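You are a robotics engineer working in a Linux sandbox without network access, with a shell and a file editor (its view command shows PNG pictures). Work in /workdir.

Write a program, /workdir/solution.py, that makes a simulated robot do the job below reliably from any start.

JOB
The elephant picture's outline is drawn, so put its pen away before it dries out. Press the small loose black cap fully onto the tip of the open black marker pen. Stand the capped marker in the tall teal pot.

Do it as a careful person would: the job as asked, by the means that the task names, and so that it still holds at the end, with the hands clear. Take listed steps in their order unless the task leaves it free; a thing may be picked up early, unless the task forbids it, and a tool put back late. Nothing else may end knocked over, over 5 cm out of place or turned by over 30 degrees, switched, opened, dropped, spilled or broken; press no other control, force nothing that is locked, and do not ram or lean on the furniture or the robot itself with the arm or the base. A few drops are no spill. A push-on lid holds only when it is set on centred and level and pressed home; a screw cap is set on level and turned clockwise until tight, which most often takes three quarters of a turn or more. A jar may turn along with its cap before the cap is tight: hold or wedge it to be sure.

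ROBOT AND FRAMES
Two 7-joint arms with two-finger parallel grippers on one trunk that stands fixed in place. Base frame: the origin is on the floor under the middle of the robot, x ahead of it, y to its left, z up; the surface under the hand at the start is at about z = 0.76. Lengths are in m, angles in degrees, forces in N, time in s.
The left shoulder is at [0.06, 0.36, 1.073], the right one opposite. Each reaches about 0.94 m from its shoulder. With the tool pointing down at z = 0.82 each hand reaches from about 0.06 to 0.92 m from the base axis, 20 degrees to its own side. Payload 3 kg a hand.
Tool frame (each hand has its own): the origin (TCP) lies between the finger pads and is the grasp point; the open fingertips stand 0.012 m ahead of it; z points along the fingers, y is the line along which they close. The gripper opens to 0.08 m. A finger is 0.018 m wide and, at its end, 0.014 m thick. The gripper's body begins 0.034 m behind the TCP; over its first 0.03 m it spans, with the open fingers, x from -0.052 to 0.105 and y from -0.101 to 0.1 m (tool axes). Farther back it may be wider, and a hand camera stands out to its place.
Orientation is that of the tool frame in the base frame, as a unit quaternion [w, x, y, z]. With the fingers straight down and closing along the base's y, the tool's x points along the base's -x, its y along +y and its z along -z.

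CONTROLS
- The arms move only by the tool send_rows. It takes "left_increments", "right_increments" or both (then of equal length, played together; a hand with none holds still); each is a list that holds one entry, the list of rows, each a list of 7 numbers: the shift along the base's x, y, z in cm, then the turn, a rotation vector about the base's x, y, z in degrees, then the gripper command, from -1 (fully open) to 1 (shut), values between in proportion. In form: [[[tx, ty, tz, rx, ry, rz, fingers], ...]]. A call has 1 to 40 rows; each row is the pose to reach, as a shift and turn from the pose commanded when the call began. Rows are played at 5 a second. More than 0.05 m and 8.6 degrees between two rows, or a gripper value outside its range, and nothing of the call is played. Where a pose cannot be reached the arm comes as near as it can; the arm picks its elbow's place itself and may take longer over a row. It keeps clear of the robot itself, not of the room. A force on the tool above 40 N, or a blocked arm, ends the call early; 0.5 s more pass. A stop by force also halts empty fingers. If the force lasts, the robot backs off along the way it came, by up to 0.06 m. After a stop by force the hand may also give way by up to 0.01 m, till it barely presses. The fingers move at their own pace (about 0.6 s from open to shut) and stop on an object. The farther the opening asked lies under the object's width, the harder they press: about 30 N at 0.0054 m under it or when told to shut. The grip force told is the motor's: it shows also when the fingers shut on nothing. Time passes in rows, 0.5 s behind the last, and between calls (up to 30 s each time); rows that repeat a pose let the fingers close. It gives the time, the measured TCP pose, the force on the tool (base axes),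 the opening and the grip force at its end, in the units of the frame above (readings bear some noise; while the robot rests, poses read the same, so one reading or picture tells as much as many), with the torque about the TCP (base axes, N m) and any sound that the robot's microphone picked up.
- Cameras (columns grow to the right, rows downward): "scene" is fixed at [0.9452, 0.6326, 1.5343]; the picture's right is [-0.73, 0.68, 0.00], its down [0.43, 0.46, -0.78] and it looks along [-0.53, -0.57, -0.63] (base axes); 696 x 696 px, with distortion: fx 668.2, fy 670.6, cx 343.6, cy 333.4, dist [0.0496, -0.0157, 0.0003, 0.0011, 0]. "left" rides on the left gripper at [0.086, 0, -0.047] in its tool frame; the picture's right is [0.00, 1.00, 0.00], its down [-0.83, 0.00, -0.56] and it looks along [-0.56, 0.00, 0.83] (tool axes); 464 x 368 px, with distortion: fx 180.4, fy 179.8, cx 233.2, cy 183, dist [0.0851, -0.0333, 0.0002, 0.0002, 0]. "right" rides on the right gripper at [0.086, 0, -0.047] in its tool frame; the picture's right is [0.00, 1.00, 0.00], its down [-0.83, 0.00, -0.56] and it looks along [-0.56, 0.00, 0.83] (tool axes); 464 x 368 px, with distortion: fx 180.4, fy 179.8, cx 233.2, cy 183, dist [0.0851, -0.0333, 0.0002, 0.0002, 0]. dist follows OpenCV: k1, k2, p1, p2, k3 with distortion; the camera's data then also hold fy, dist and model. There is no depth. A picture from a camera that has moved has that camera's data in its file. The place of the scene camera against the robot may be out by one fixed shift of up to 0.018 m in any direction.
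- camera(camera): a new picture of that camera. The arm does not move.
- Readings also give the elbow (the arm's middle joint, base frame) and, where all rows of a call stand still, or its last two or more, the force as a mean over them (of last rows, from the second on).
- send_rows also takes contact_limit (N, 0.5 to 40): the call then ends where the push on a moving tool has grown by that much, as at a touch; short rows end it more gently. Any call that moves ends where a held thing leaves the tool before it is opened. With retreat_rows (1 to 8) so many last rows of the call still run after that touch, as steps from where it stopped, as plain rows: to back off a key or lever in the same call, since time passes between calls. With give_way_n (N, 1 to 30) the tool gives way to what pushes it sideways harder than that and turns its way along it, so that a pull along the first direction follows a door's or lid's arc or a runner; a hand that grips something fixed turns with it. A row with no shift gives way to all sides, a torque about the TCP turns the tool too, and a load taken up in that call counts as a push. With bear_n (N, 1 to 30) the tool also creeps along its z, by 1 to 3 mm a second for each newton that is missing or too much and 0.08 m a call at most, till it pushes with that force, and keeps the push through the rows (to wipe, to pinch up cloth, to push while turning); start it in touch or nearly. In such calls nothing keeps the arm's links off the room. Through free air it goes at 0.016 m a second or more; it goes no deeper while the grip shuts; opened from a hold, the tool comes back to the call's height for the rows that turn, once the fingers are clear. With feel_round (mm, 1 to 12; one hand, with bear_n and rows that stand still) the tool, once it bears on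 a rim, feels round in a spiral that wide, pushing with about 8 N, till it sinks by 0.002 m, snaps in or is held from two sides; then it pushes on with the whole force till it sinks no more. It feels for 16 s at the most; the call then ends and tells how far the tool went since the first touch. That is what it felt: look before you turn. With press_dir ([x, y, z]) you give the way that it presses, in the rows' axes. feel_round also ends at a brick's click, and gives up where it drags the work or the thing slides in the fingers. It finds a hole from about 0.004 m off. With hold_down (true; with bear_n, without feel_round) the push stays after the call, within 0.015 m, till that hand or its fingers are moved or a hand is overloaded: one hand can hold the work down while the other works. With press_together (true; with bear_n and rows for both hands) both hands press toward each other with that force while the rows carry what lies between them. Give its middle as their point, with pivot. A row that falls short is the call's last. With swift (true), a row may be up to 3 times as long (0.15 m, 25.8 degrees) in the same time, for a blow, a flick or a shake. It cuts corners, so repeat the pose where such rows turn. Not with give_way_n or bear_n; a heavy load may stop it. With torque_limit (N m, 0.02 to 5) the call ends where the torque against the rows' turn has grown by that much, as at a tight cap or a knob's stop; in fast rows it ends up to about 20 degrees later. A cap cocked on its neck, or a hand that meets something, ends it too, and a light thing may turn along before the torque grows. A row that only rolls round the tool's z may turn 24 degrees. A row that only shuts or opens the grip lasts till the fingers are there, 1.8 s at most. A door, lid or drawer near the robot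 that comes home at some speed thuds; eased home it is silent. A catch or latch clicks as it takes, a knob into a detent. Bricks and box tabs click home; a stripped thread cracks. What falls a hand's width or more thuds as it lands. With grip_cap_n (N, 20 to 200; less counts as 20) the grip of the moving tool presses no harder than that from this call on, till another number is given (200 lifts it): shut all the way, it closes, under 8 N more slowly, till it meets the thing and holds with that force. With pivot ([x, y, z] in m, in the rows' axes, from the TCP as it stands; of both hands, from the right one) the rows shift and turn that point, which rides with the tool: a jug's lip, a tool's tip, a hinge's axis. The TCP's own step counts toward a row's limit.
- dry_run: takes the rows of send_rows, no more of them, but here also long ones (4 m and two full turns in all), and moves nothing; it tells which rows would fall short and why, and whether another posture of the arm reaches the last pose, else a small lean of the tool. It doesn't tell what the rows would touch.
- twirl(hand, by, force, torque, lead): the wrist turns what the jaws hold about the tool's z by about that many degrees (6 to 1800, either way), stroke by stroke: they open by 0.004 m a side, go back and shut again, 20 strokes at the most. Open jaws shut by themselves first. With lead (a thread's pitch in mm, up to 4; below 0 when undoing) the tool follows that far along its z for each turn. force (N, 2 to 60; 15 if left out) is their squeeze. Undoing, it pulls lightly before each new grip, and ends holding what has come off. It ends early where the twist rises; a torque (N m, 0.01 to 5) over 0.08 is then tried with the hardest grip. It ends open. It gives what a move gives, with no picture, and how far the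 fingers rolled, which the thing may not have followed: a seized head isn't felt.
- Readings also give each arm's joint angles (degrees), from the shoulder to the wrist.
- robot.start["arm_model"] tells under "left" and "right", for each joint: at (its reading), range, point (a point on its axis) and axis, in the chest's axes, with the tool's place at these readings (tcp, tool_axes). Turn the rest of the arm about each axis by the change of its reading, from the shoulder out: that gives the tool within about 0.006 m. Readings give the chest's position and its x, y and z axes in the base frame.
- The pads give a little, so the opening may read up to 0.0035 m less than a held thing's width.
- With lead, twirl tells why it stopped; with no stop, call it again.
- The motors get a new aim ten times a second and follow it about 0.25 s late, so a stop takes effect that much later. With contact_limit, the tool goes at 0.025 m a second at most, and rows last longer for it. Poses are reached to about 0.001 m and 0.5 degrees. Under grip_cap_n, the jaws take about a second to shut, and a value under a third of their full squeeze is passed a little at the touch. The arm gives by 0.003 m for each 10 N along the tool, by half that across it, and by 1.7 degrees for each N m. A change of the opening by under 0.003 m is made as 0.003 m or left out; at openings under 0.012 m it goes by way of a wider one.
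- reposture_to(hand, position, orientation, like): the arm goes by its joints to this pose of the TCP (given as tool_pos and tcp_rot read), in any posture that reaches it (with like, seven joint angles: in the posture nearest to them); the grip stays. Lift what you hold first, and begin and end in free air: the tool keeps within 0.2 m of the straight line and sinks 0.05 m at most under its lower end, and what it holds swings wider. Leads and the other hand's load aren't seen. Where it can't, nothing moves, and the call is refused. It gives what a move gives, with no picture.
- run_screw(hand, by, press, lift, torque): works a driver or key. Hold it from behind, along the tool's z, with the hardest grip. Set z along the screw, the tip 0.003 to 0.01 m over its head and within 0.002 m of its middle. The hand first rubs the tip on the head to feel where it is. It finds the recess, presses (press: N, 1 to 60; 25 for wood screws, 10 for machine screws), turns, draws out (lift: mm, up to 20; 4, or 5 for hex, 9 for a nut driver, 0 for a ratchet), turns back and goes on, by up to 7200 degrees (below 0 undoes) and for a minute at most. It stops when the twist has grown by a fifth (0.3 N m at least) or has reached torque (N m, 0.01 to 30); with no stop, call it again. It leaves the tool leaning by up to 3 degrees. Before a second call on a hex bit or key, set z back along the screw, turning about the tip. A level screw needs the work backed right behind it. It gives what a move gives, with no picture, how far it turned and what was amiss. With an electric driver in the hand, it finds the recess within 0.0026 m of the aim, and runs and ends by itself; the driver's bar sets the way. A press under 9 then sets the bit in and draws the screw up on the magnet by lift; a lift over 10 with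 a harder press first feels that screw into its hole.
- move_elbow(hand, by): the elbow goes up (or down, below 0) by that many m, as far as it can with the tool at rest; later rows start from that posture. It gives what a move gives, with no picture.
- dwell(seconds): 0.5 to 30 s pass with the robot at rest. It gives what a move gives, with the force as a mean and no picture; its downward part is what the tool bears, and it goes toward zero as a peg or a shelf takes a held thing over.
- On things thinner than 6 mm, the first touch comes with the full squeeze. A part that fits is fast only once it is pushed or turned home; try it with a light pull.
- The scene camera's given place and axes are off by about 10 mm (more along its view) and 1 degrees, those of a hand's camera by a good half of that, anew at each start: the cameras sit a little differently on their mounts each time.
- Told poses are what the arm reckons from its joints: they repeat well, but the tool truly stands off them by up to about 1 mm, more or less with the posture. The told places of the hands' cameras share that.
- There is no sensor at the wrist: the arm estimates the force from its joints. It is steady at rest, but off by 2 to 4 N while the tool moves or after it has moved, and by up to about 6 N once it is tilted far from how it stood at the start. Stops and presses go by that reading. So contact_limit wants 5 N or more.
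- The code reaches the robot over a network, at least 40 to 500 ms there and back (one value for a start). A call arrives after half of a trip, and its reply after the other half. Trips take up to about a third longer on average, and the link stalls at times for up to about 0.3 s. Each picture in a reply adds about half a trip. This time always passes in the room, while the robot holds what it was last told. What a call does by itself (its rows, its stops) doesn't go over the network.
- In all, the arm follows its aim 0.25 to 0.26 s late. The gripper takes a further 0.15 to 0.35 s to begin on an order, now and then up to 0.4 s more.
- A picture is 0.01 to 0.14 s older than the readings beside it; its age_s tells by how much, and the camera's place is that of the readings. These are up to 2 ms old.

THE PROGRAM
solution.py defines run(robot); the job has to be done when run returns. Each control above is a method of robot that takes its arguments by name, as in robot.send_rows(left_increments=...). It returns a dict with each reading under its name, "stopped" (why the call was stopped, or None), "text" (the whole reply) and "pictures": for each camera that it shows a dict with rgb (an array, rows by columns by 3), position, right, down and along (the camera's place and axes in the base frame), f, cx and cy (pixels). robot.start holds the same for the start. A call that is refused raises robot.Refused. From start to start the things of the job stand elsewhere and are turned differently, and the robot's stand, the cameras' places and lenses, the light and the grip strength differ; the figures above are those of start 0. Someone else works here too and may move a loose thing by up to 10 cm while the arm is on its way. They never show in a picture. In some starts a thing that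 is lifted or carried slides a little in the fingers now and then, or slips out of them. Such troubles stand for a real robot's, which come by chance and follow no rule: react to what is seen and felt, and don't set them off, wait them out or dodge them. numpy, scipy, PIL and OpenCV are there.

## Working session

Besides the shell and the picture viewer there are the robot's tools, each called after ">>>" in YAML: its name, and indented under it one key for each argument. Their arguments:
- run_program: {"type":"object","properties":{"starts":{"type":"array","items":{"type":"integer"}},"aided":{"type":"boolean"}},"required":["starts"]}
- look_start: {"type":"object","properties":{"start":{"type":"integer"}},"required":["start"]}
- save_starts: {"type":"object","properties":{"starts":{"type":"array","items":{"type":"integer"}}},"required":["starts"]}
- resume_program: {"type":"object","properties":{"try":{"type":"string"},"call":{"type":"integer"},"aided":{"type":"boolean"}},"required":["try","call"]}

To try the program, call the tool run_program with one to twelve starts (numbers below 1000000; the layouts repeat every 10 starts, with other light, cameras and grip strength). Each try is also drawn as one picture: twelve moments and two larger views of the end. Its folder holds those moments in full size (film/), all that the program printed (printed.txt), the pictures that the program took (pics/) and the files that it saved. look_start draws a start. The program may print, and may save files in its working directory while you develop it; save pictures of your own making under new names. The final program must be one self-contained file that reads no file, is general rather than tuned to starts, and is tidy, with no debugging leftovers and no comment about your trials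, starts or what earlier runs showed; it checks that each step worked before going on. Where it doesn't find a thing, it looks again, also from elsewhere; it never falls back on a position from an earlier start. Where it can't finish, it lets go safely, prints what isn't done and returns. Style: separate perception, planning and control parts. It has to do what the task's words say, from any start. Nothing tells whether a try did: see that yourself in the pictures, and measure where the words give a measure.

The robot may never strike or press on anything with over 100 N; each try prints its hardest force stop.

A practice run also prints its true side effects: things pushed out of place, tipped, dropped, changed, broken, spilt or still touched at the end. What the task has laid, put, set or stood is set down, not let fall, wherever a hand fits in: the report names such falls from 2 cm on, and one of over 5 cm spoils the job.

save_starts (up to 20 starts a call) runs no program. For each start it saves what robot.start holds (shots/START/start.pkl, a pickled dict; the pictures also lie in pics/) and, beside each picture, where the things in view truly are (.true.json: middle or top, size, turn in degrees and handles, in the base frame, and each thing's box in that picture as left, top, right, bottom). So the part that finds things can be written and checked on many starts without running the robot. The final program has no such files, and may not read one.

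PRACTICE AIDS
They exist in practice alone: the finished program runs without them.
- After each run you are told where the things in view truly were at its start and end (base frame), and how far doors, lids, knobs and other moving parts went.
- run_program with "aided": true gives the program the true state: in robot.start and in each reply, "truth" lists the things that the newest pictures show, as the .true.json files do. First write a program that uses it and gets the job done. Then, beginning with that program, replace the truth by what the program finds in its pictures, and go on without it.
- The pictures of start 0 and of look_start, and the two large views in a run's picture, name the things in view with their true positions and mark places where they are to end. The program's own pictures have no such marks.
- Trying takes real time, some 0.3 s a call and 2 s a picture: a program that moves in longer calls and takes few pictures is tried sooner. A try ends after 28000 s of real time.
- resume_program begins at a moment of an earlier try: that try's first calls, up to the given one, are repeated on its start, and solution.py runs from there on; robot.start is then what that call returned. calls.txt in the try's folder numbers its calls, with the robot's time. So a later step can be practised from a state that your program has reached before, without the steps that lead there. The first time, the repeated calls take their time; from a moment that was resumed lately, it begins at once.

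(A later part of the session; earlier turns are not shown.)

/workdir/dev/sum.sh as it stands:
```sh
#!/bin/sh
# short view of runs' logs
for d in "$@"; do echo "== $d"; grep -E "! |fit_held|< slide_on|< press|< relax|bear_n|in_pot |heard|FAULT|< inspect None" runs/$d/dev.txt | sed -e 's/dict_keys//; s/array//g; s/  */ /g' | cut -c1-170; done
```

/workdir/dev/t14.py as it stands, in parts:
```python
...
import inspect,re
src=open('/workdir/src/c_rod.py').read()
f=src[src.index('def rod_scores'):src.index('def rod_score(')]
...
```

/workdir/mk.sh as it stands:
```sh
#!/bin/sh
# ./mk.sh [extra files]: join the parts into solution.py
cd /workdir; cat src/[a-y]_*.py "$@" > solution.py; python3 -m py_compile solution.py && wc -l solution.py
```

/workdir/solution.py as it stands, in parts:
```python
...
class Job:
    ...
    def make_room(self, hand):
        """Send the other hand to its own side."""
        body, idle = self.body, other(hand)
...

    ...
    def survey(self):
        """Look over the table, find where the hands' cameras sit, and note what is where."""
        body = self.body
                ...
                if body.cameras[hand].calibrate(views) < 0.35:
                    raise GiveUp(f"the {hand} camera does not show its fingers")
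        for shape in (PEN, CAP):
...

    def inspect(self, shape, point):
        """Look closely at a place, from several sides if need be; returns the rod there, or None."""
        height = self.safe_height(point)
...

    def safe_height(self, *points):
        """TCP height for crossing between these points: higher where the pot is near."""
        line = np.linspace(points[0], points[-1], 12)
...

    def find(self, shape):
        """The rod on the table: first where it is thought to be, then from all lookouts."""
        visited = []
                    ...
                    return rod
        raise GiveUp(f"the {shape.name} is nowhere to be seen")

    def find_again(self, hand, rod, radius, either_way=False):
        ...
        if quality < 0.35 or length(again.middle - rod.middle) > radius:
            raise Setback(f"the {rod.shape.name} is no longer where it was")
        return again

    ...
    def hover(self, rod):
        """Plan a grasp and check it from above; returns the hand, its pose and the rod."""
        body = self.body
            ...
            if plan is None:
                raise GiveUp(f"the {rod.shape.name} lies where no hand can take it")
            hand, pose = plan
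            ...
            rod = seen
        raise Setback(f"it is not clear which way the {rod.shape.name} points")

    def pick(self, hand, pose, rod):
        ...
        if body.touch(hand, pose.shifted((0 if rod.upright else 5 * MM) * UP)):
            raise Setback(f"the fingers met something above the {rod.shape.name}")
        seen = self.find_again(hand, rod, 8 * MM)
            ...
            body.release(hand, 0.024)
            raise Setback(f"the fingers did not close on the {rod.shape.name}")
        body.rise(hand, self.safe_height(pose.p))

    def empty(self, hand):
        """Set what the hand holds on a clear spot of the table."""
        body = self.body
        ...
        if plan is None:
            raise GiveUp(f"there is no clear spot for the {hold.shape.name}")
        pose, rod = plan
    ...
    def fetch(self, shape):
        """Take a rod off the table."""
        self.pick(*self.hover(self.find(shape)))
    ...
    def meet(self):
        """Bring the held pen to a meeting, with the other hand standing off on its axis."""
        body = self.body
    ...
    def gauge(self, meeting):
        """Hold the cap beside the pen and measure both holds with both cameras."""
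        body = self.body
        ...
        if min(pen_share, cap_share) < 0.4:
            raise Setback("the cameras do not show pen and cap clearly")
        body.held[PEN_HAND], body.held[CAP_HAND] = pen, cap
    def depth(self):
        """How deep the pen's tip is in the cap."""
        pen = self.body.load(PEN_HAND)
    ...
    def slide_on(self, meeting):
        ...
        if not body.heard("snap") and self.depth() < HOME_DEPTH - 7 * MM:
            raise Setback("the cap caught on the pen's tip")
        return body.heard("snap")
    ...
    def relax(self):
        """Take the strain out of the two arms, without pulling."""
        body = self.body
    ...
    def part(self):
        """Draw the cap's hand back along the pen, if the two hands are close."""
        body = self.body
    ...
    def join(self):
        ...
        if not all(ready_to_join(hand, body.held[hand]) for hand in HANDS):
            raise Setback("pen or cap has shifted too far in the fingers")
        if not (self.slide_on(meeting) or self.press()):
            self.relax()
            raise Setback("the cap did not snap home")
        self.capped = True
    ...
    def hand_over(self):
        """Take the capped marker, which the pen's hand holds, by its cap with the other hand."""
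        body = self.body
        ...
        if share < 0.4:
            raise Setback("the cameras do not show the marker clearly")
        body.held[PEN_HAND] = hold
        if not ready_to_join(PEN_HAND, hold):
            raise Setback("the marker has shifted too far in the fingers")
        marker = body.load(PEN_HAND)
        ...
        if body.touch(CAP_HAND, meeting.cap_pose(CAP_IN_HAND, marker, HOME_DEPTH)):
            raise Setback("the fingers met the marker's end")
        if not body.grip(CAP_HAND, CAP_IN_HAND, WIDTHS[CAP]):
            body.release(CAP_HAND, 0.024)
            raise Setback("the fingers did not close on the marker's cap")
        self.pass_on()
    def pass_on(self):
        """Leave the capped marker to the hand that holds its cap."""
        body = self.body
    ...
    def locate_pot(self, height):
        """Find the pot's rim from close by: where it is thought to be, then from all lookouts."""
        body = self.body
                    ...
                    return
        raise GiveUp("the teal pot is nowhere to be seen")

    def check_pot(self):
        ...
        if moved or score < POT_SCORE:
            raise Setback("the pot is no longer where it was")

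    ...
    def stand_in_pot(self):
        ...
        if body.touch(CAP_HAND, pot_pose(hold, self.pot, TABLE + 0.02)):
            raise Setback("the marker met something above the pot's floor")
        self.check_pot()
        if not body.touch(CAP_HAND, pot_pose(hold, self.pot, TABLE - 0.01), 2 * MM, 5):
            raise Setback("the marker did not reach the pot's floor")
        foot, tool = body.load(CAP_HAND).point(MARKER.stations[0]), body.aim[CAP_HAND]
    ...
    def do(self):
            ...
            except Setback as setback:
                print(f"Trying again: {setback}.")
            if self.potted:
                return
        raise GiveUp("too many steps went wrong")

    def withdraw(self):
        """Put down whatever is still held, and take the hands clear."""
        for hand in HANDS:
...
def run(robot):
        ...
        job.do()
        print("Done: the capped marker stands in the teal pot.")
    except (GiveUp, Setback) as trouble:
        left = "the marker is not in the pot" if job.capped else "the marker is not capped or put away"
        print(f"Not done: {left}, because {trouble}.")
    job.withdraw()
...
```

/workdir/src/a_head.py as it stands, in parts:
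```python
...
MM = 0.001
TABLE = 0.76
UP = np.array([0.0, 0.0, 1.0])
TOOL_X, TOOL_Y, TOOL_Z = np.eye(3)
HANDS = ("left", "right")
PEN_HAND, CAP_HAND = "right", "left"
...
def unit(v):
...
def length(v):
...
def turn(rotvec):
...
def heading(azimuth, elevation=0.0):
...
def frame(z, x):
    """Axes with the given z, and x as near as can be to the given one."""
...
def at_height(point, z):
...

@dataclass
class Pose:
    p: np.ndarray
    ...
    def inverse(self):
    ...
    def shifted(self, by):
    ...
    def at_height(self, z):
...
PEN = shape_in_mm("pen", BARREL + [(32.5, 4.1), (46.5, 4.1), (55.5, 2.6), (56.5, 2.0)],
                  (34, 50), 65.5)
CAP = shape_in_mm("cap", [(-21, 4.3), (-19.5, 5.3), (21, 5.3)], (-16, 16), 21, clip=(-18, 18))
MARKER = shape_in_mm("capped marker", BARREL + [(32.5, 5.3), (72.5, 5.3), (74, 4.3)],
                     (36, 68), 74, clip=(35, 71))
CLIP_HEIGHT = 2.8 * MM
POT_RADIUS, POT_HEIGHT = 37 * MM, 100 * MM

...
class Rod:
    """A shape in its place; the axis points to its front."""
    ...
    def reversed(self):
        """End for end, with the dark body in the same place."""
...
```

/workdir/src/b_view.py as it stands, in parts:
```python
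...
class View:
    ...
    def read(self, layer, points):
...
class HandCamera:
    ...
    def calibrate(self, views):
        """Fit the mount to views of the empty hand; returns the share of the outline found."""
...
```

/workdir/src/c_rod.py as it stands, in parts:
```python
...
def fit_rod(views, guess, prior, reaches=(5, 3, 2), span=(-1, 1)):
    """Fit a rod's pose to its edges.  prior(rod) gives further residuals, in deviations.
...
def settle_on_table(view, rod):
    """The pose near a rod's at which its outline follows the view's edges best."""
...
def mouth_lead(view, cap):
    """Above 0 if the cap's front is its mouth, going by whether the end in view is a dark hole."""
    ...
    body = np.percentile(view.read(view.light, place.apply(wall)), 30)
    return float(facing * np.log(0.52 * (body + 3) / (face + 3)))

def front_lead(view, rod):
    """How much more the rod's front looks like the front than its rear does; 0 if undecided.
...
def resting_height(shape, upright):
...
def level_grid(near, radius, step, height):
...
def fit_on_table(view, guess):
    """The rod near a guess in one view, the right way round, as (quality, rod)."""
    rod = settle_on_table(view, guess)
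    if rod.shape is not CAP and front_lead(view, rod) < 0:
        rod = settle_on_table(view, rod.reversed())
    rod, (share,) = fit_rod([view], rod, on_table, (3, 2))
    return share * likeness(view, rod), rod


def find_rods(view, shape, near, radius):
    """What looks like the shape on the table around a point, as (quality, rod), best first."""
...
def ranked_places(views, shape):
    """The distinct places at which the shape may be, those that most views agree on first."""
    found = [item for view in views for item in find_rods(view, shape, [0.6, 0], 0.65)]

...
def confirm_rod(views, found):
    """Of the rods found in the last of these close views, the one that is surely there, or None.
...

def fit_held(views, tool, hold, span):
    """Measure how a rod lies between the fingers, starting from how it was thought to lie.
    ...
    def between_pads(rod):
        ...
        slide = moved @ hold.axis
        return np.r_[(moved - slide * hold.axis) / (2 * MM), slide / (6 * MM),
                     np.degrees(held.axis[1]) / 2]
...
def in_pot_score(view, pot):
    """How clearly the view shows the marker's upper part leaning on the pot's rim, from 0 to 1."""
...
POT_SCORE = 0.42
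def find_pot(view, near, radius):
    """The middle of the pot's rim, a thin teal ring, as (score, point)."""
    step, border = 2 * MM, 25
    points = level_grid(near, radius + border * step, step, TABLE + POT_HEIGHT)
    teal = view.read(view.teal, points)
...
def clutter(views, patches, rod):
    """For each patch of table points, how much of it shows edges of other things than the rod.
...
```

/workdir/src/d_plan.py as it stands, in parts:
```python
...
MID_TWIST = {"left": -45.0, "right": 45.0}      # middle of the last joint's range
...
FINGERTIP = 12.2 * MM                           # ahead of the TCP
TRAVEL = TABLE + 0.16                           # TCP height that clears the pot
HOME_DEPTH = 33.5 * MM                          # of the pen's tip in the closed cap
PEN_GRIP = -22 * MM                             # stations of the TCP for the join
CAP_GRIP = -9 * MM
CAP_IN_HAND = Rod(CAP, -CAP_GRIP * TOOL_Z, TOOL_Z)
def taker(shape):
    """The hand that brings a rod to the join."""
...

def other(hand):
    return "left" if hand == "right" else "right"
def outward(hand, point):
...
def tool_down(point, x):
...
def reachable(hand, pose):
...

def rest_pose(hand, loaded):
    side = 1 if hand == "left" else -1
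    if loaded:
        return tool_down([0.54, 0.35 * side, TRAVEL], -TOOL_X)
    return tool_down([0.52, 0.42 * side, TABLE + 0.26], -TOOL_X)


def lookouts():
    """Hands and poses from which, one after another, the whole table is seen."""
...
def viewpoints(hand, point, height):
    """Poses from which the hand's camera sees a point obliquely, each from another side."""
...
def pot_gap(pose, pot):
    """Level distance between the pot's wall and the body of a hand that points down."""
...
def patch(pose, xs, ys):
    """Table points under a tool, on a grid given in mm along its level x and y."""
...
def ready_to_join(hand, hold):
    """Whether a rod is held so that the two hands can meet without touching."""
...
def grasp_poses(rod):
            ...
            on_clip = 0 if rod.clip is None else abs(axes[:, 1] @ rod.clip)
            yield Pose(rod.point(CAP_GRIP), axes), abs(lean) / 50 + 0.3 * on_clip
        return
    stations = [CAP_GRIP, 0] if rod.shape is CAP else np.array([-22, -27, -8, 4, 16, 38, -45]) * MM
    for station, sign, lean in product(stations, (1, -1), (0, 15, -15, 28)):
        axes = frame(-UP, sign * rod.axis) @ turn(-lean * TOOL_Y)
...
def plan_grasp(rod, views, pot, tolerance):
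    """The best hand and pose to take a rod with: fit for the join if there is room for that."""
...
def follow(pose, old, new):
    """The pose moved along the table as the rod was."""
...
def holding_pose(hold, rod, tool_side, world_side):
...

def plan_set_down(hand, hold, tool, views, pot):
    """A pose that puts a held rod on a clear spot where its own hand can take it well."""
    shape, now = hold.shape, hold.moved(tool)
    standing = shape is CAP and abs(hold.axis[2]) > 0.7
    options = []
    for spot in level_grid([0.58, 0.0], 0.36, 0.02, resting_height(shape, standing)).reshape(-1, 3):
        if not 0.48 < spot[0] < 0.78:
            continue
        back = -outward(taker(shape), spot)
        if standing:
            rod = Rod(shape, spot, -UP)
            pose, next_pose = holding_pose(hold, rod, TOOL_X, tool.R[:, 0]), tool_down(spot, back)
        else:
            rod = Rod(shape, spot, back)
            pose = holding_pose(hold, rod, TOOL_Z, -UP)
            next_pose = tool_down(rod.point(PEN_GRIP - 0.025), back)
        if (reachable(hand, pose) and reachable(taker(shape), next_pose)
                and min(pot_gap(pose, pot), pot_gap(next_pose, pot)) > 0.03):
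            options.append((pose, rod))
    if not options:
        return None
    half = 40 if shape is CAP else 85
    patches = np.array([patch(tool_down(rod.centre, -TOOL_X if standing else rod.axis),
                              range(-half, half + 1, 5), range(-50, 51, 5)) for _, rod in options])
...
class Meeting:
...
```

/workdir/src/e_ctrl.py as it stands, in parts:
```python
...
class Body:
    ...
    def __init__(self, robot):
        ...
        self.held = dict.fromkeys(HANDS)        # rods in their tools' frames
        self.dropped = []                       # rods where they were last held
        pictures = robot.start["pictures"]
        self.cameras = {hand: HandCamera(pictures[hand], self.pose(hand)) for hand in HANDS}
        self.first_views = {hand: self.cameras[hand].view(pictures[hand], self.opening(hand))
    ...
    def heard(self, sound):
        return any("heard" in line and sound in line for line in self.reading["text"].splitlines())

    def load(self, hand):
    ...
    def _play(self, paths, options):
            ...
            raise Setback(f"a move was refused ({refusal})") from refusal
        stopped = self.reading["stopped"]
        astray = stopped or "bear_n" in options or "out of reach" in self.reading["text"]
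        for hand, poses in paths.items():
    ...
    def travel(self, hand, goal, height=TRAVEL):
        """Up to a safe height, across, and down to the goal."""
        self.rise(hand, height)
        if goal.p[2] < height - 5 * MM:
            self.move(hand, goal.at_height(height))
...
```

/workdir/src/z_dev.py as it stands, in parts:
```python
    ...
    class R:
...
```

```bash
cd /workdir && python3 - <<'EOF'
def edit(p, *pairs):
    s=open(p).read()
    for a,b in pairs:
        assert s.count(a)==1, (p,a,s.count(a))
        s=s.replace(a,b)
    open(p,'w').write(s)

edit('src/c_rod.py',
 ("np.log(0.52 * (body + 3)", "np.log(0.56 * (body + 3)"),
 ("""    if rod.shape is not CAP and front_lead(view, rod) < 0:
        rod = settle_on_table(view, rod.reversed())
    rod, (share,) = fit_rod([view], rod, on_table, (3, 2))
    return share""", """    if rod.shape is not CAP and front_lead(view, rod) < 0:
        rod = settle_on_table(view, rod.reversed())
    rod, (share,) = fit_rod([view], rod, on_table, (3, 2))
    if rod.shape is CAP and mouth_lead(view, rod) < 0:
        rod = rod.reversed()
    return share"""),
 ("def fit_held(views, tool, hold, span):", "def fit_held(views, tool, hold, span):"),
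 ("""        return np.r_[(moved - slide * hold.axis) / (2 * MM), slide / (6 * MM),""",
  """        return np.r_[(moved - slide * hold.axis) / (2 * MM), slide / (6 * MM),"""),
)

edit('src/d_plan.py',
 ('''def rest_pose(hand, loaded):
    side = 1 if hand == "left" else -1
    if loaded:
        return tool_down([0.54, 0.35 * side, TRAVEL], -TOOL_X)
    return tool_down([0.52, 0.42 * side, TABLE + 0.26], -TOOL_X)
''', '''def overhang(hold):
    """How much farther a held rod reaches past the fingers than TRAVEL allows for."""
    if hold is None:
        return 0.0
    return max(hold.point(np.array([hold.shape.stations[0], hold.shape.front]))[:, 2].max() - 0.035, 0)


def rest_pose(hand, hold, pot):
    """Where a hand waits on its own side; with a load, low and not over the pot."""
    side = 1 if hand == "left" else -1
    if hold is None:
        return tool_down([0.52, 0.42 * side, TABLE + 0.26], -TOOL_X)
    poses = [tool_down([x, 0.35 * side, TRAVEL + overhang(hold)], -TOOL_X) for x in (0.54, 0.68)]
    return max(poses, key=lambda pose: min(pot_gap(pose, pot), 0.1))
'''),
 ("yield Pose(rod.point(CAP_GRIP), axes)", "yield Pose(rod.centre - CAP_GRIP * UP, axes)"),
 ("product(stations, (1, -1), (0, 15, -15, 28))", "product(stations, (1, -1), (0, 12, -15))"),
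 (open('src/d_plan.py').read().split('def plan_set_down')[1].split('@dataclass')[0], '''(hand, hold, tool, views, pot):
    """A pose that puts a held rod on a clear spot, and the rod as it will then be."""
    options = []
    for spot in level_grid([0.58, 0.0], 0.36, 0.02, TABLE).reshape(-1, 3):
        if not 0.48 < spot[0] < 0.78:
            continue
        pose, rod = set_down_at(hand, hold, tool, spot)
        next_pose = tool_down(rod.point(PEN_GRIP - 0.025), rod.axis)
        if rod.upright:
            next_pose = tool_down(rod.centre, -outward(CAP_HAND, spot))
        if (reachable(hand, pose) and reachable(taker(rod.shape), next_pose)
                and min(pot_gap(pose, pot), pot_gap(next_pose, pot)) > 0.03):
            options.append((pose, rod))
    if not options:
        return None
    now, half = hold.moved(tool), 40 if hold.shape is CAP else 85
    patches = np.array([patch(tool_down(rod.centre, -TOOL_X if rod.upright else rod.axis),
                              range(-half, half + 1, 5), range(-50, 51, 5)) for _, rod in options])
    distances = np.array([length((rod.centre - now.centre)[:2]) for _, rod in options])
    return options[int(np.argmin(8 * clutter(views, patches, now) + distances))]


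'''),
 ('def plan_set_down', '''def set_down_at(hand, hold, tool, spot):
    """The pose that puts a held rod on a spot, so that its own hand can take it well, and the rod.

    What points along the fingers and cannot stand is leant over until it sinks onto its side.
    """
    shape = hold.shape
    if shape is CAP and hold.axis[2] > 0.7:
        rod = Rod(shape, at_height(spot, resting_height(shape, True)), -UP)
        return holding_pose(hold, rod, TOOL_X, tool.R[:, 0]), rod
    rod = Rod(shape, at_height(spot, resting_height(shape, False)), -outward(taker(shape), spot))
    if not hold.upright:
        return holding_pose(hold, rod, TOOL_Z, -UP), rod
    sideways = turn(2 * MID_TWIST[hand] * UP) @ -outward(hand, spot)
    axes = frame(-UP, sideways) @ turn((40 if shape is CAP else 65) * TOOL_Y)
    slope = axes @ hold.axis
    centre = rod.centre + abs(slope[2] * shape.stations[0]) * UP
    return Pose(centre - axes @ hold.centre, axes), Rod(shape, rod.centre, unit(at_height(slope, 0)))


def plan_set_down'''),
)

edit('src/e_ctrl.py',
 ("""        self.dropped = []                       # rods where they were last held
""", """        self.dropped = []                       # rods where they were last held
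        self.sounds = []                        # the reports of what was heard
"""),
 ("""        return any("heard" in line and sound in line for line in self.reading["text"].splitlines())
""", """        return any(sound in report for report in self.sounds)
"""),
 ("""        stopped = self.reading["stopped"]
""", """        self.sounds += [line for line in self.reading["text"].splitlines() if "heard" in line]
        stopped = self.reading["stopped"]
"""),
 ("""        self.rise(hand, height)
        if goal""", """        height += overhang(self.held[hand])
        self.rise(hand, height)
        if goal"""),
)
EOF
cat > src/f_job.py <<'EOF'
# ========================================================================= the job

WIDTHS = {PEN: (7 * MM, 10.6 * MM), MARKER: (7 * MM, 12.4 * MM), CAP: (9.5 * MM, 14.5 * MM)}
MOST_STEPS, MOST_SETBACKS = 45, 14


class Job:
    def __init__(self, robot):
        self.body = Body(robot)
        self.views = []                                 # of the table, the newest last
        self.leads = {PEN: [], CAP: [], MARKER: []}     # places worth a close look
        self.moves = dict.fromkeys(self.leads, 0)       # how often each was laid elsewhere
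        self.pot = None
        self.meetings_tried = self.setbacks = 0
        self.capped = self.potted = False

    def note(self, setback):
        print(f"Trying again: {setback}.")
        self.setbacks += 1
        if self.setbacks > MOST_SETBACKS:
            raise GiveUp("too many steps went wrong")

    # ------------------------------------------------------------------ looking

    def look(self, hand):
        view = self.body.look(hand)
        self.views = self.views[-11:] + [view]
        return view

    def make_room(self, hand):
        """Send the other hand to its own side."""
        body, idle = self.body, other(hand)
        goal = rest_pose(idle, body.held[idle], self.pot)
        if length(body.aim[idle].p - goal.p) > 0.02:
            body.travel(idle, goal)

    def look_out(self, hand, pose):
        """A view from a pose; wherever it shows the pot, that is noted."""
        self.make_room(hand)
        if not self.body.held[hand]:
            self.body.gap[hand] = 0.08
        self.body.travel(hand, pose)
        view = self.look(hand)
        score, point = find_pot(view, *(WHOLE_TABLE if self.pot is None else (self.pot, 0.15)))
        if score > POT_SCORE:
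            self.pot = point
        return view

    def survey(self):
        """Look over the table, find where the hands' cameras sit, and note what is where."""
        body = self.body
        goals = dict(lookouts()[:2])
        body.gap = dict.fromkeys(HANDS, 0.08)
        body.run(goals)
        self.views = list(body.first_views.values())
        for hand in HANDS:
            views = [body.first_views[hand], self.look(hand)]
            if body.cameras[hand].calibrate(views) < 0.55:
                views.append(self.look_out(hand, goals[hand].at_height(TRAVEL)))
                if body.cameras[hand].calibrate(views) < 0.35:
                    raise GiveUp(f"the {hand} camera does not show its fingers")
        for shape in (PEN, CAP):
            self.leads[shape] = ranked_places(self.views, shape)
        sightings = [find_pot(view, *WHOLE_TABLE) for view in self.views + [body.look("scene")]]
        self.pot = next((point for score, point in sightings if score > POT_SCORE), None)

    def safe_height(self, *points):
        """TCP height for crossing between these points: higher where the pot is near."""
        line = np.linspace(points[0], points[-1], 12)
        if self.pot is not None and np.linalg.norm((line - self.pot)[:, :2], axis=1).min() > 0.2:
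            return TABLE + 0.12
        return TRAVEL

    def inspect(self, shape, point):
        """Look closely at a place, from several sides if need be; returns the rod there, or None."""
        height = self.safe_height(point)
        hand = max((taker(shape), other(taker(shape))),
                   key=lambda hand: min(len(viewpoints(hand, point, height)), 3))
        views, glimpsed = [], False
        for pose in viewpoints(hand, point, height):
            try:
                views.append(self.look_out(hand, pose))
            except Setback as setback:
                self.note(setback)
                continue
            found = find_rods(views[-1], shape, point, 0.18)
            rod, glimpsed = confirm_rod(views, found), glimpsed or bool(found)
            if rod or (len(views) > 1 and not glimpsed):
                return rod
        return None

    def find(self, shape):
        """The rod on the table: first where it is thought to be, then from all lookouts."""
        visited = []
        for lookout in [None] + lookouts():
            if lookout:
                self.leads[shape] = ranked_places([self.look_out(*lookout)], shape)
            fresh = [point for point in self.leads[shape]
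                     if all(length((point - old)[:2]) > 0.05 for old in visited)]
            for point in fresh[:2]:
                visited.append(point)
                rod = self.inspect(shape, point)
                if rod:
                    self.leads[shape] = [rod.centre]
                    return rod
        raise GiveUp(f"the {shape.name} is nowhere to be seen")

    # ------------------------------------------------------- taking and putting

    def hover(self, rod):
        """Plan a grasp and check it from above; returns the hand, its pose and the rod."""
        body, certainty = self.body, 0.0
        for _ in range(3):
            plan = plan_grasp(rod, self.views, self.pot, 0.03 + 0.15 * self.moves[rod.shape])
            if plan is None:
                raise GiveUp(f"the {rod.shape.name} lies where no hand can take it")
            hand, pose = plan
            self.empty(hand)
            self.make_room(hand)
            body.gap[hand] = 0.036 if rod.upright else 0.024
            body.travel(hand, pose.shifted(0.055 * UP), self.safe_height(body.aim[hand].p, pose.p))
            view = self.look(hand)
            quality, seen = fit_on_table(view, rod)
            if quality < 0.35 or length(seen.middle - rod.middle) > 15 * MM:
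                raise Setback(f"the {rod.shape.name} is no longer where it was")
            lead, agrees = abs(front_lead(view, seen)), seen.axis @ rod.axis > 0
            if agrees or lead < certainty:
                seen = seen if agrees else seen.reversed()
                return hand, follow(pose, rod, seen), seen
            rod, certainty = seen, lead
        raise Setback(f"it is not clear which way the {rod.shape.name} points")

    def pick(self, hand, pose, rod):
        """Go down round a rod, check that it is still there, take it and lift it."""
        body = self.body
        body.move(hand, pose.shifted(0.045 * UP))
        if body.touch(hand, pose.shifted((0 if rod.upright else 5 * MM) * UP)):
            raise Setback(f"the fingers met something above the {rod.shape.name}")
        seen, (share,) = fit_rod([self.look(hand)], rod, on_table)
        if share < 0.35 or length(seen.middle - rod.middle) > 8 * MM:
            raise Setback(f"the {rod.shape.name} is no longer where it was")
        if rod.upright:
            pose, rod = follow(pose, rod, seen), seen
            body.move(hand, pose)
        elif body.touch(hand, pose.shifted(-4 * MM * UP), step=1.5 * MM, limit=5):
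            body.move(hand, body.aim[hand].shifted(0.8 * MM * UP))
        else:
            body.move(hand, pose)
        hold = rod.moved(body.pose(hand).inverse())
        hold = Rod(hold.shape, hold.centre * [1, 0, 1], unit(hold.axis * [1, 0, 1]))
        if not body.grip(hand, hold, WIDTHS[rod.shape]):
            body.release(hand, 0.024)
            raise Setback(f"the fingers did not close on the {rod.shape.name}")
        body.rise(hand, self.safe_height(pose.p))
        if rod.shape is CAP and not rod.upright and mouth_lead(body.look(hand), body.load(hand)) < -0.4:
            body.held[hand] = hold.reversed()

    def empty(self, hand):
        """Set what the hand holds on a clear spot of the table."""
        body = self.body
        hold = body.held[hand]
        if hold is None:
            return
        plan = plan_set_down(hand, hold, body.pose(hand), self.views, self.pot)
        if plan is None:
            raise GiveUp(f"there is no clear spot for the {hold.shape.name}")
        pose, rod = plan
        self.make_room(hand)
        body.travel(hand, pose.shifted(0.03 * UP), self.safe_height(body.aim[hand].p, pose.p))
        if not body.touch(hand, pose.shifted(5 * MM * UP)):
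            body.touch(hand, pose.shifted(-6 * MM * UP), step=1.5 * MM, limit=5)
        body.release(hand, 0.036 if hold.upright else 0.022)
        self.leads[hold.shape] = [rod.centre]
        self.moves[hold.shape] += 1
        body.rise(hand, self.safe_height(pose.p))

    def fetch(self, shape):
        """Take a rod off the table."""
        self.pick(*self.hover(self.find(shape)))

    # ------------------------------------------------------------------ joining

    def meet(self):
        """Bring the held pen to a meeting, with the other hand standing off on its axis."""
        body = self.body
        cap = body.held[CAP_HAND] or CAP_IN_HAND
        meetings = plan_meetings(self.pot)
        meeting = meetings[self.meetings_tried % len(meetings)]
        self.meetings_tried += 1
        pen_pose = meeting.pen_pose(body.held[PEN_HAND])
        self.make_room(CAP_HAND)
        body.travel(CAP_HAND, meeting.cap_pose(cap, body.held[PEN_HAND].moved(pen_pose), -0.09))
        body.move(PEN_HAND, pen_pose)
        return meeting

    def gauge(self, meeting):
        """Hold the cap beside the pen and measure both holds with both cameras."""
        body = self.body
        aside = 18 * MM * (meeting.beside + meeting.below)
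        for depth in (-0.03, 0.024):
            pose = meeting.cap_pose(body.held[CAP_HAND], body.load(PEN_HAND), depth)
            body.move(CAP_HAND, pose.shifted(aside), step=0.02, rest=1)
        views = {hand: body.look(hand) for hand in HANDS}
        shares = []
        for hand, first in ((PEN_HAND, -6 * MM), (CAP_HAND, 6 * MM)):
            hold, share = fit_held(list(views.values()), views[hand].tool, body.held[hand], (first, 1))
            shares.append(share)
            if share > 0.4:
                body.held[hand] = hold
        body.move(CAP_HAND, body.aim[CAP_HAND].shifted(0.04 * meeting.axis), step=0.02)
        if min(shares) <= 0.4 and self.meetings_tried % 3:
            raise Setback("the cameras do not show pen and cap clearly")
        if not all(ready_to_join(hand, body.held[hand]) for hand in HANDS):
            raise Setback("pen or cap has shifted too far in the fingers")

    def depth(self):
        """How deep the pen's tip is in the cap."""
        pen = self.body.load(PEN_HAND)
        return (pen.front - self.body.load(CAP_HAND).front) @ pen.axis

    def slide_on(self, meeting):
        """Slide the cap over the tip and up to its bead, feeling for the way where it catches."""
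        body = self.body
        pen, cap = body.load(PEN_HAND), body.held[CAP_HAND]
        body.move(CAP_HAND, meeting.cap_pose(cap, pen, -6 * MM), step=0.01)
        body.sounds.clear()
        body.touch(CAP_HAND, meeting.cap_pose(cap, pen, HOME_DEPTH - 3 * MM), 3 * MM)
        for width in (3, 4, None):
            if body.heard("snap") or self.depth() > HOME_DEPTH - 7 * MM:
                return
            if width:
                body.run({CAP_HAND: body.aim[CAP_HAND]}, rest=9, bear_n=8, feel_round=width,
                         press_dir=(-pen.axis).tolist())
        if self.depth() < 6 * MM and self.meetings_tried > 1:
            body.held[CAP_HAND] = cap.reversed()
        raise Setback("the cap caught on the pen's tip")

    def press(self):
        """Push in small steps until the cap snaps home."""
        body = self.body
        axis = body.load(PEN_HAND).axis
        for _ in range(24):
            if (body.heard("snap") or body.force(CAP_HAND) @ axis > 34
                    or self.depth() > HOME_DEPTH + 6 * MM):
                break
            body.run({CAP_HAND: body.aim[CAP_HAND].shifted(-2 * MM * axis)}, rest=1)

    def relax(self):
        """Take the strain out of the two arms, without pulling."""
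        body = self.body
        strain = sum(sign * (body.pose(hand).p - body.aim[hand].p)
                     for hand, sign in ((CAP_HAND, 1), (PEN_HAND, -1)))
        body.run({CAP_HAND: body.aim[CAP_HAND].shifted(0.6 * strain)}, step=4 * MM, rest=1)

    def part(self):
        """Draw the cap's hand back along the pen, if the two hands are close."""
        body = self.body
        if length(body.pose(CAP_HAND).p - body.pose(PEN_HAND).p) < 0.17:
            axis = body.pose(PEN_HAND).R[:, 0]
            if body.held[PEN_HAND]:
                axis = body.load(PEN_HAND).axis
            body.run({CAP_HAND: body.aim[CAP_HAND].shifted(0.09 * axis)}, step=0.012)

    def join(self):
        """Press the held cap onto the held pen; one hand is left holding the capped marker."""
        body = self.body
        meeting = self.meet()
        self.gauge(meeting)
        pen, cap = body.held[PEN_HAND], body.held[CAP_HAND]
        try:
            self.slide_on(meeting)
            self.press()
            self.relax()
        finally:
            self.capped = body.heard("snap")
            for hand, hold in ((PEN_HAND, pen), (CAP_HAND, cap)):
                if self.capped and body.held[hand]:
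                    body.held[hand] = marker_of(hold)
        if not self.capped:
            raise Setback("the cap did not snap home")
        if cap.upright:
            self.pass_on()
        else:
            body.release(CAP_HAND, 0.022)

    def hand_over(self):
        """Take the capped marker, which the pen's hand holds, by its cap with the other hand."""
        body = self.body
        body.gap[CAP_HAND] = 0.024
        meeting = self.meet()
        body.move(CAP_HAND, meeting.cap_pose(CAP_IN_HAND, body.load(PEN_HAND), -0.02), step=0.02)
        views = {hand: body.look(hand) for hand in HANDS}
        hold, share = fit_held(list(views.values()), views[PEN_HAND].tool, body.held[PEN_HAND],
                               (-6 * MM, 1))
        if share < 0.4:
            raise Setback("the cameras do not show the marker clearly")
        body.held[PEN_HAND] = hold
        if not ready_to_join(PEN_HAND, hold):
            raise Setback("the marker has shifted too far in the fingers")
        marker = body.load(PEN_HAND)
        body.move(CAP_HAND, meeting.cap_pose(CAP_IN_HAND, marker, 0), step=0.01)
        if body.touch(CAP_HAND, meeting.cap_pose(CAP_IN_HAND, marker, HOME_DEPTH)):
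            raise Setback("the fingers met the marker's end")
        if not body.grip(CAP_HAND, marker_of(CAP_IN_HAND), WIDTHS[CAP]):
            body.release(CAP_HAND, 0.024)
            raise Setback("the fingers did not close on the marker's cap")
        self.pass_on()

    def pass_on(self):
        """Leave the capped marker to the hand that holds its cap."""
        body = self.body
        tool = body.aim[PEN_HAND]
        body.release(PEN_HAND, 0.04)
        body.move(PEN_HAND, tool.shifted(tool.R @ [-0.02, 0, -0.05]), step=0.02)

    # ------------------------------------------------------------------ the pot

    def measure_marker(self):
        """Hold the marker upright and measure how it hangs from the fingers."""
        body = self.body
        self.make_room(CAP_HAND)
        hold = body.held[CAP_HAND]
        body.travel(CAP_HAND, pot_pose(hold, body.aim[CAP_HAND].p, POT_RIM + 0.035))
        view = body.look(CAP_HAND)
        seen, share = fit_held([view], view.tool, hold, (-1, 44 * MM))
        if share > 0.45:
            # Seen so nearly end on, the marker shows its lean well but not its length.
            body.held[CAP_HAND] = Rod(MARKER, seen.point((hold.centre - seen.centre) @ seen.axis),
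                                      seen.axis)

    def locate_pot(self):
        """Find the pot's rim from close by: where it is thought to be, then from all lookouts."""
        body = self.body
        for lookout in [None] + lookouts():
            if lookout:
                self.pot = None
                self.look_out(*lookout)
            if self.pot is not None:
                self.make_room(CAP_HAND)
                pose = pot_pose(body.held[CAP_HAND], self.pot, POT_RIM + 0.04)
                body.travel(CAP_HAND, pose.shifted(-0.04 * pose.R[:, 0]))
                score, point = find_pot(self.look(CAP_HAND), self.pot, 0.2)
                if score > POT_SCORE:
                    self.pot = point
                    return
        raise GiveUp("the teal pot is nowhere to be seen")

    def check_pot(self):
        score, point = find_pot(self.look(CAP_HAND), self.pot, 0.15)
        moved = length(point - self.pot) > 12 * MM
        if score > POT_SCORE:
            self.pot = point
        if moved or score < POT_SCORE:
            raise Setback("the pot is no longer where it was")

    def stand_in_pot(self):
        """Lower the marker onto the pot's floor, lean it toward the wall and let go."""
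        body = self.body
        self.measure_marker()
        self.locate_pot()
        hold = body.held[CAP_HAND]
        body.move(CAP_HAND, pot_pose(hold, self.pot, POT_RIM + 0.02), step=0.02)
        self.check_pot()
        if body.touch(CAP_HAND, pot_pose(hold, self.pot, TABLE + 0.03)):
            raise Setback("the marker met something above the pot's floor")
        self.check_pot()
        if not body.touch(CAP_HAND, pot_pose(hold, self.pot, TABLE - 0.01), 2 * MM, 5):
            raise Setback("the marker did not reach the pot's floor")
        foot, tool = body.load(CAP_HAND).point(MARKER.stations[0]), body.aim[CAP_HAND]
        lean = turn(14 * unit(at_height(tool.R[:, 1], 0)))
        body.move(CAP_HAND, Pose(foot + lean @ (tool.p - foot) + MM * UP, lean @ tool.R), 8 * MM)
        body.release(CAP_HAND, 0.04)
        body.dropped.append(hold.moved(tool))
        body.rise(CAP_HAND, POT_RIM + 0.09)

    def check_marker(self):
        """Look into the pot from several sides; returns whether the marker stands in it."""
        for pose in viewpoints(CAP_HAND, self.pot, POT_RIM + 0.09)[:3]:
            view = self.look_out(CAP_HAND, pose)
            if in_pot_score(view, self.pot) > 0.5:
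                return True
        return False

    # ------------------------------------------------------------ the whole job

    def next_step(self):
        """Do what comes next, going by what the hands hold."""
        body = self.body
        if self.capped and body.held[CAP_HAND] and body.held[CAP_HAND].upright:
            body.dropped.clear()
            self.stand_in_pot()
            return
        self.part()
        while body.dropped:
            rod = body.dropped[-1]
            self.leads[MARKER if self.capped else rod.shape] = [rod.centre]
            near_pot = self.pot is not None and length((rod.centre - self.pot)[:2]) < 0.1
            self.potted = self.capped and near_pot and not body.held[PEN_HAND] and self.check_marker()
            body.dropped.remove(rod)
            if self.potted:
                return
        for hand in HANDS:
            if body.held[hand] and not ready_to_join(hand, body.held[hand]):
                self.empty(hand)
        if not body.held[PEN_HAND]:
            self.fetch(MARKER if self.capped else PEN)
        elif self.capped:
            self.hand_over()
        elif not body.held[CAP_HAND]:
            self.fetch(CAP)
        else:
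            self.join()

    def do(self):
        self.survey()
        for _ in range(MOST_STEPS):
            try:
                self.next_step()
            except Setback as setback:
                self.note(setback)
            if self.potted:
                return
        raise GiveUp("the steps did not lead to the end")

    def let_go(self, hand):
        """Put down what the hand holds: on a clear spot, or else straight below."""
        body = self.body
        try:
            self.empty(hand)
        except (Setback, GiveUp):
            if body.held[hand]:
                body.touch(hand, body.aim[hand].at_height(TABLE + FINGERTIP))
                body.release(hand, 0.036)

    def clear(self, hand):
        self.body.travel(hand, rest_pose(hand, self.body.held[hand], self.pot))

    def withdraw(self):
        """Put down whatever is still held, and take the hands clear."""
        steps = [(step, [hand]) for hand in HANDS for step in (self.let_go, self.clear)]
        for step, arguments in [(self.part, [])] + steps:
            try:
                step(*arguments)
            except Setback as setback:
                print(f"While taking the hands clear: {setback}.")


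def run(robot):
    job = Job(robot)
    try:
        job.do()
        print("Done: the capped marker stands in the teal pot.")
    except (GiveUp, Setback) as trouble:
        left = "the marker is not in the pot" if job.capped else "the marker is not capped or put away"
        print(f"Not done: {left}, because {trouble}.")
    job.withdraw()
EOF
python3 - <<'EOF'
def edit(p, *pairs):
    s=open(p).read()
    for a,b in pairs:
        assert s.count(a)>=1, (p,a,s.count(a))
        s=s.replace(a,b)
    open(p,'w').write(s)
edit('/workdir/src/a_head.py',
 ("POT_RADIUS, POT_HEIGHT = 37 * MM, 100 * MM", "POT_RADIUS, POT_RIM = 37 * MM, TABLE + 0.1"),
 ("@dataclass\nclass Rod:", "@dataclass(eq=False)\nclass Rod:"),
 ("TABLE = 0.76\n", "TABLE = 0.76\nWHOLE_TABLE = (np.array([0.6, 0.0]), 0.65)      # middle and half width of where things may be\n"))
edit('/workdir/src/c_rod.py',("TABLE + POT_HEIGHT","POT_RIM"),("find_rods(view, shape, [0.6, 0], 0.65)","find_rods(view, shape, *WHOLE_TABLE)"))
edit('/workdir/src/d_plan.py',('def other(hand):','''def marker_of(part):
    """The capped marker to which a pen or a cap in its place belongs."""
    if part.shape is CAP:
        return Rod(MARKER, part.point(CAP.front - HOME_DEPTH + PEN.front), -part.axis)
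    return Rod(MARKER, part.centre, part.axis)


def other(hand):'''))
EOF
grep -n "POT_HEIGHT" src/*.py
```

```text
(no output)
```

```bash
cd /workdir && sed -i '/^DEV_STEPS/d' src/z_dev.py && cat >> src/z_dev.py <<'EOF'
_wrap(Job, 'empty'); _wrap(Job, 'let_go')
_note = Job.note
def _n2(self, s): _p('   NOTE', s); return _note(self, s)
Job.note = _n2
EOF
cat > src/z_fault.py <<'EOF'

# ---- fault injection (development only): start = 900000 + 1000 * fault + n
_START = int(os.getcwd().split('start')[-1]); _F = _START // 1000 - 900 if _START >= 900000 else 0
_done = set()
def _once(k):
    if k in _done: return False
    _done.add(k); _p('   FAULT', k); return True
def _drop(job, hand):
    b = job.body; h = b.held[hand]; b.held[hand] = None
    b.fingers(hand, 0.03); b.fingers(hand, 0); b.held[hand] = h; b._check_loads()
def _after(name, fn):
    f = getattr(Job, name)
    def g(self, *a, **k):
        r = f(self, *a, **k); r2 = fn(self, r); return r if r2 is None else r2
    setattr(Job, name, g)
def _holds(job, hand, shape): return job.body.held[hand] and job.body.held[hand].shape is shape and ready_to_join(hand, job.body.held[hand])
if _F == 1: _after('pick', lambda j, r: _drop(j, 'left') if _holds(j, 'left', CAP) and _once('cap@lift') else None)
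if _F == 2: _after('meet', lambda j, r: _drop(j, 'left') if _once('cap@meet') else None)
if _F == 3: _after('pick', lambda j, r: _drop(j, 'right') if _holds(j, 'right', PEN) and _once('pen@lift') else None)
if _F == 4: _after('meet', lambda j, r: _drop(j, 'right') if _once('pen@meet') else None)
if _F == 5: _after('measure_marker', lambda j, r: _drop(j, 'left') if _once('marker@carry') else None)
if _F == 6: _after('locate_pot', lambda j, r: _drop(j, 'left') if _once('marker@pot') else None)
if _F == 7:
    _rng = np.random.default_rng(_START)
    def _off(): return heading(_rng.uniform(0, 360)) * _rng.uniform(0.04, 0.1)
    def _f(j, r):
        if _once('moved ' + r.shape.name):
            r = Rod(r.shape, r.centre + _off(), r.axis); j.leads[r.shape] = [r.centre]; return r
    _after('find', _f)
    def _g(j, r):
        if _once('moved pot'): j.pot = j.pot + _off()
    _after('locate_pot', _g)
if _F == 8:
    def _f(j, r):
        if _once('slide'):
            h = j.body.held['right']; j.body.held['right'] = h.moved(Pose(np.array([0.003, 0, 0]), turn([0, 4, 0])))
    _after('gauge', _f)
if _F == 9:
    def _f(j, r): _once('give up'); raise GiveUp('test')
    _after('measure_marker', _f)
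if _F == 10:
    def _f(j, r):
        if _holds(j, 'left', CAP) and _once('mouth up'): j.body.held['left'] = j.body.held['left'].reversed()
    _after('pick', _f)
EOF
sed -i 's/FAULT|/FAULT|NOTE|/' dev/sum.sh; ./mk.sh src/z_dev.py src/z_fault.py
```

```text
1726 solution.py
```

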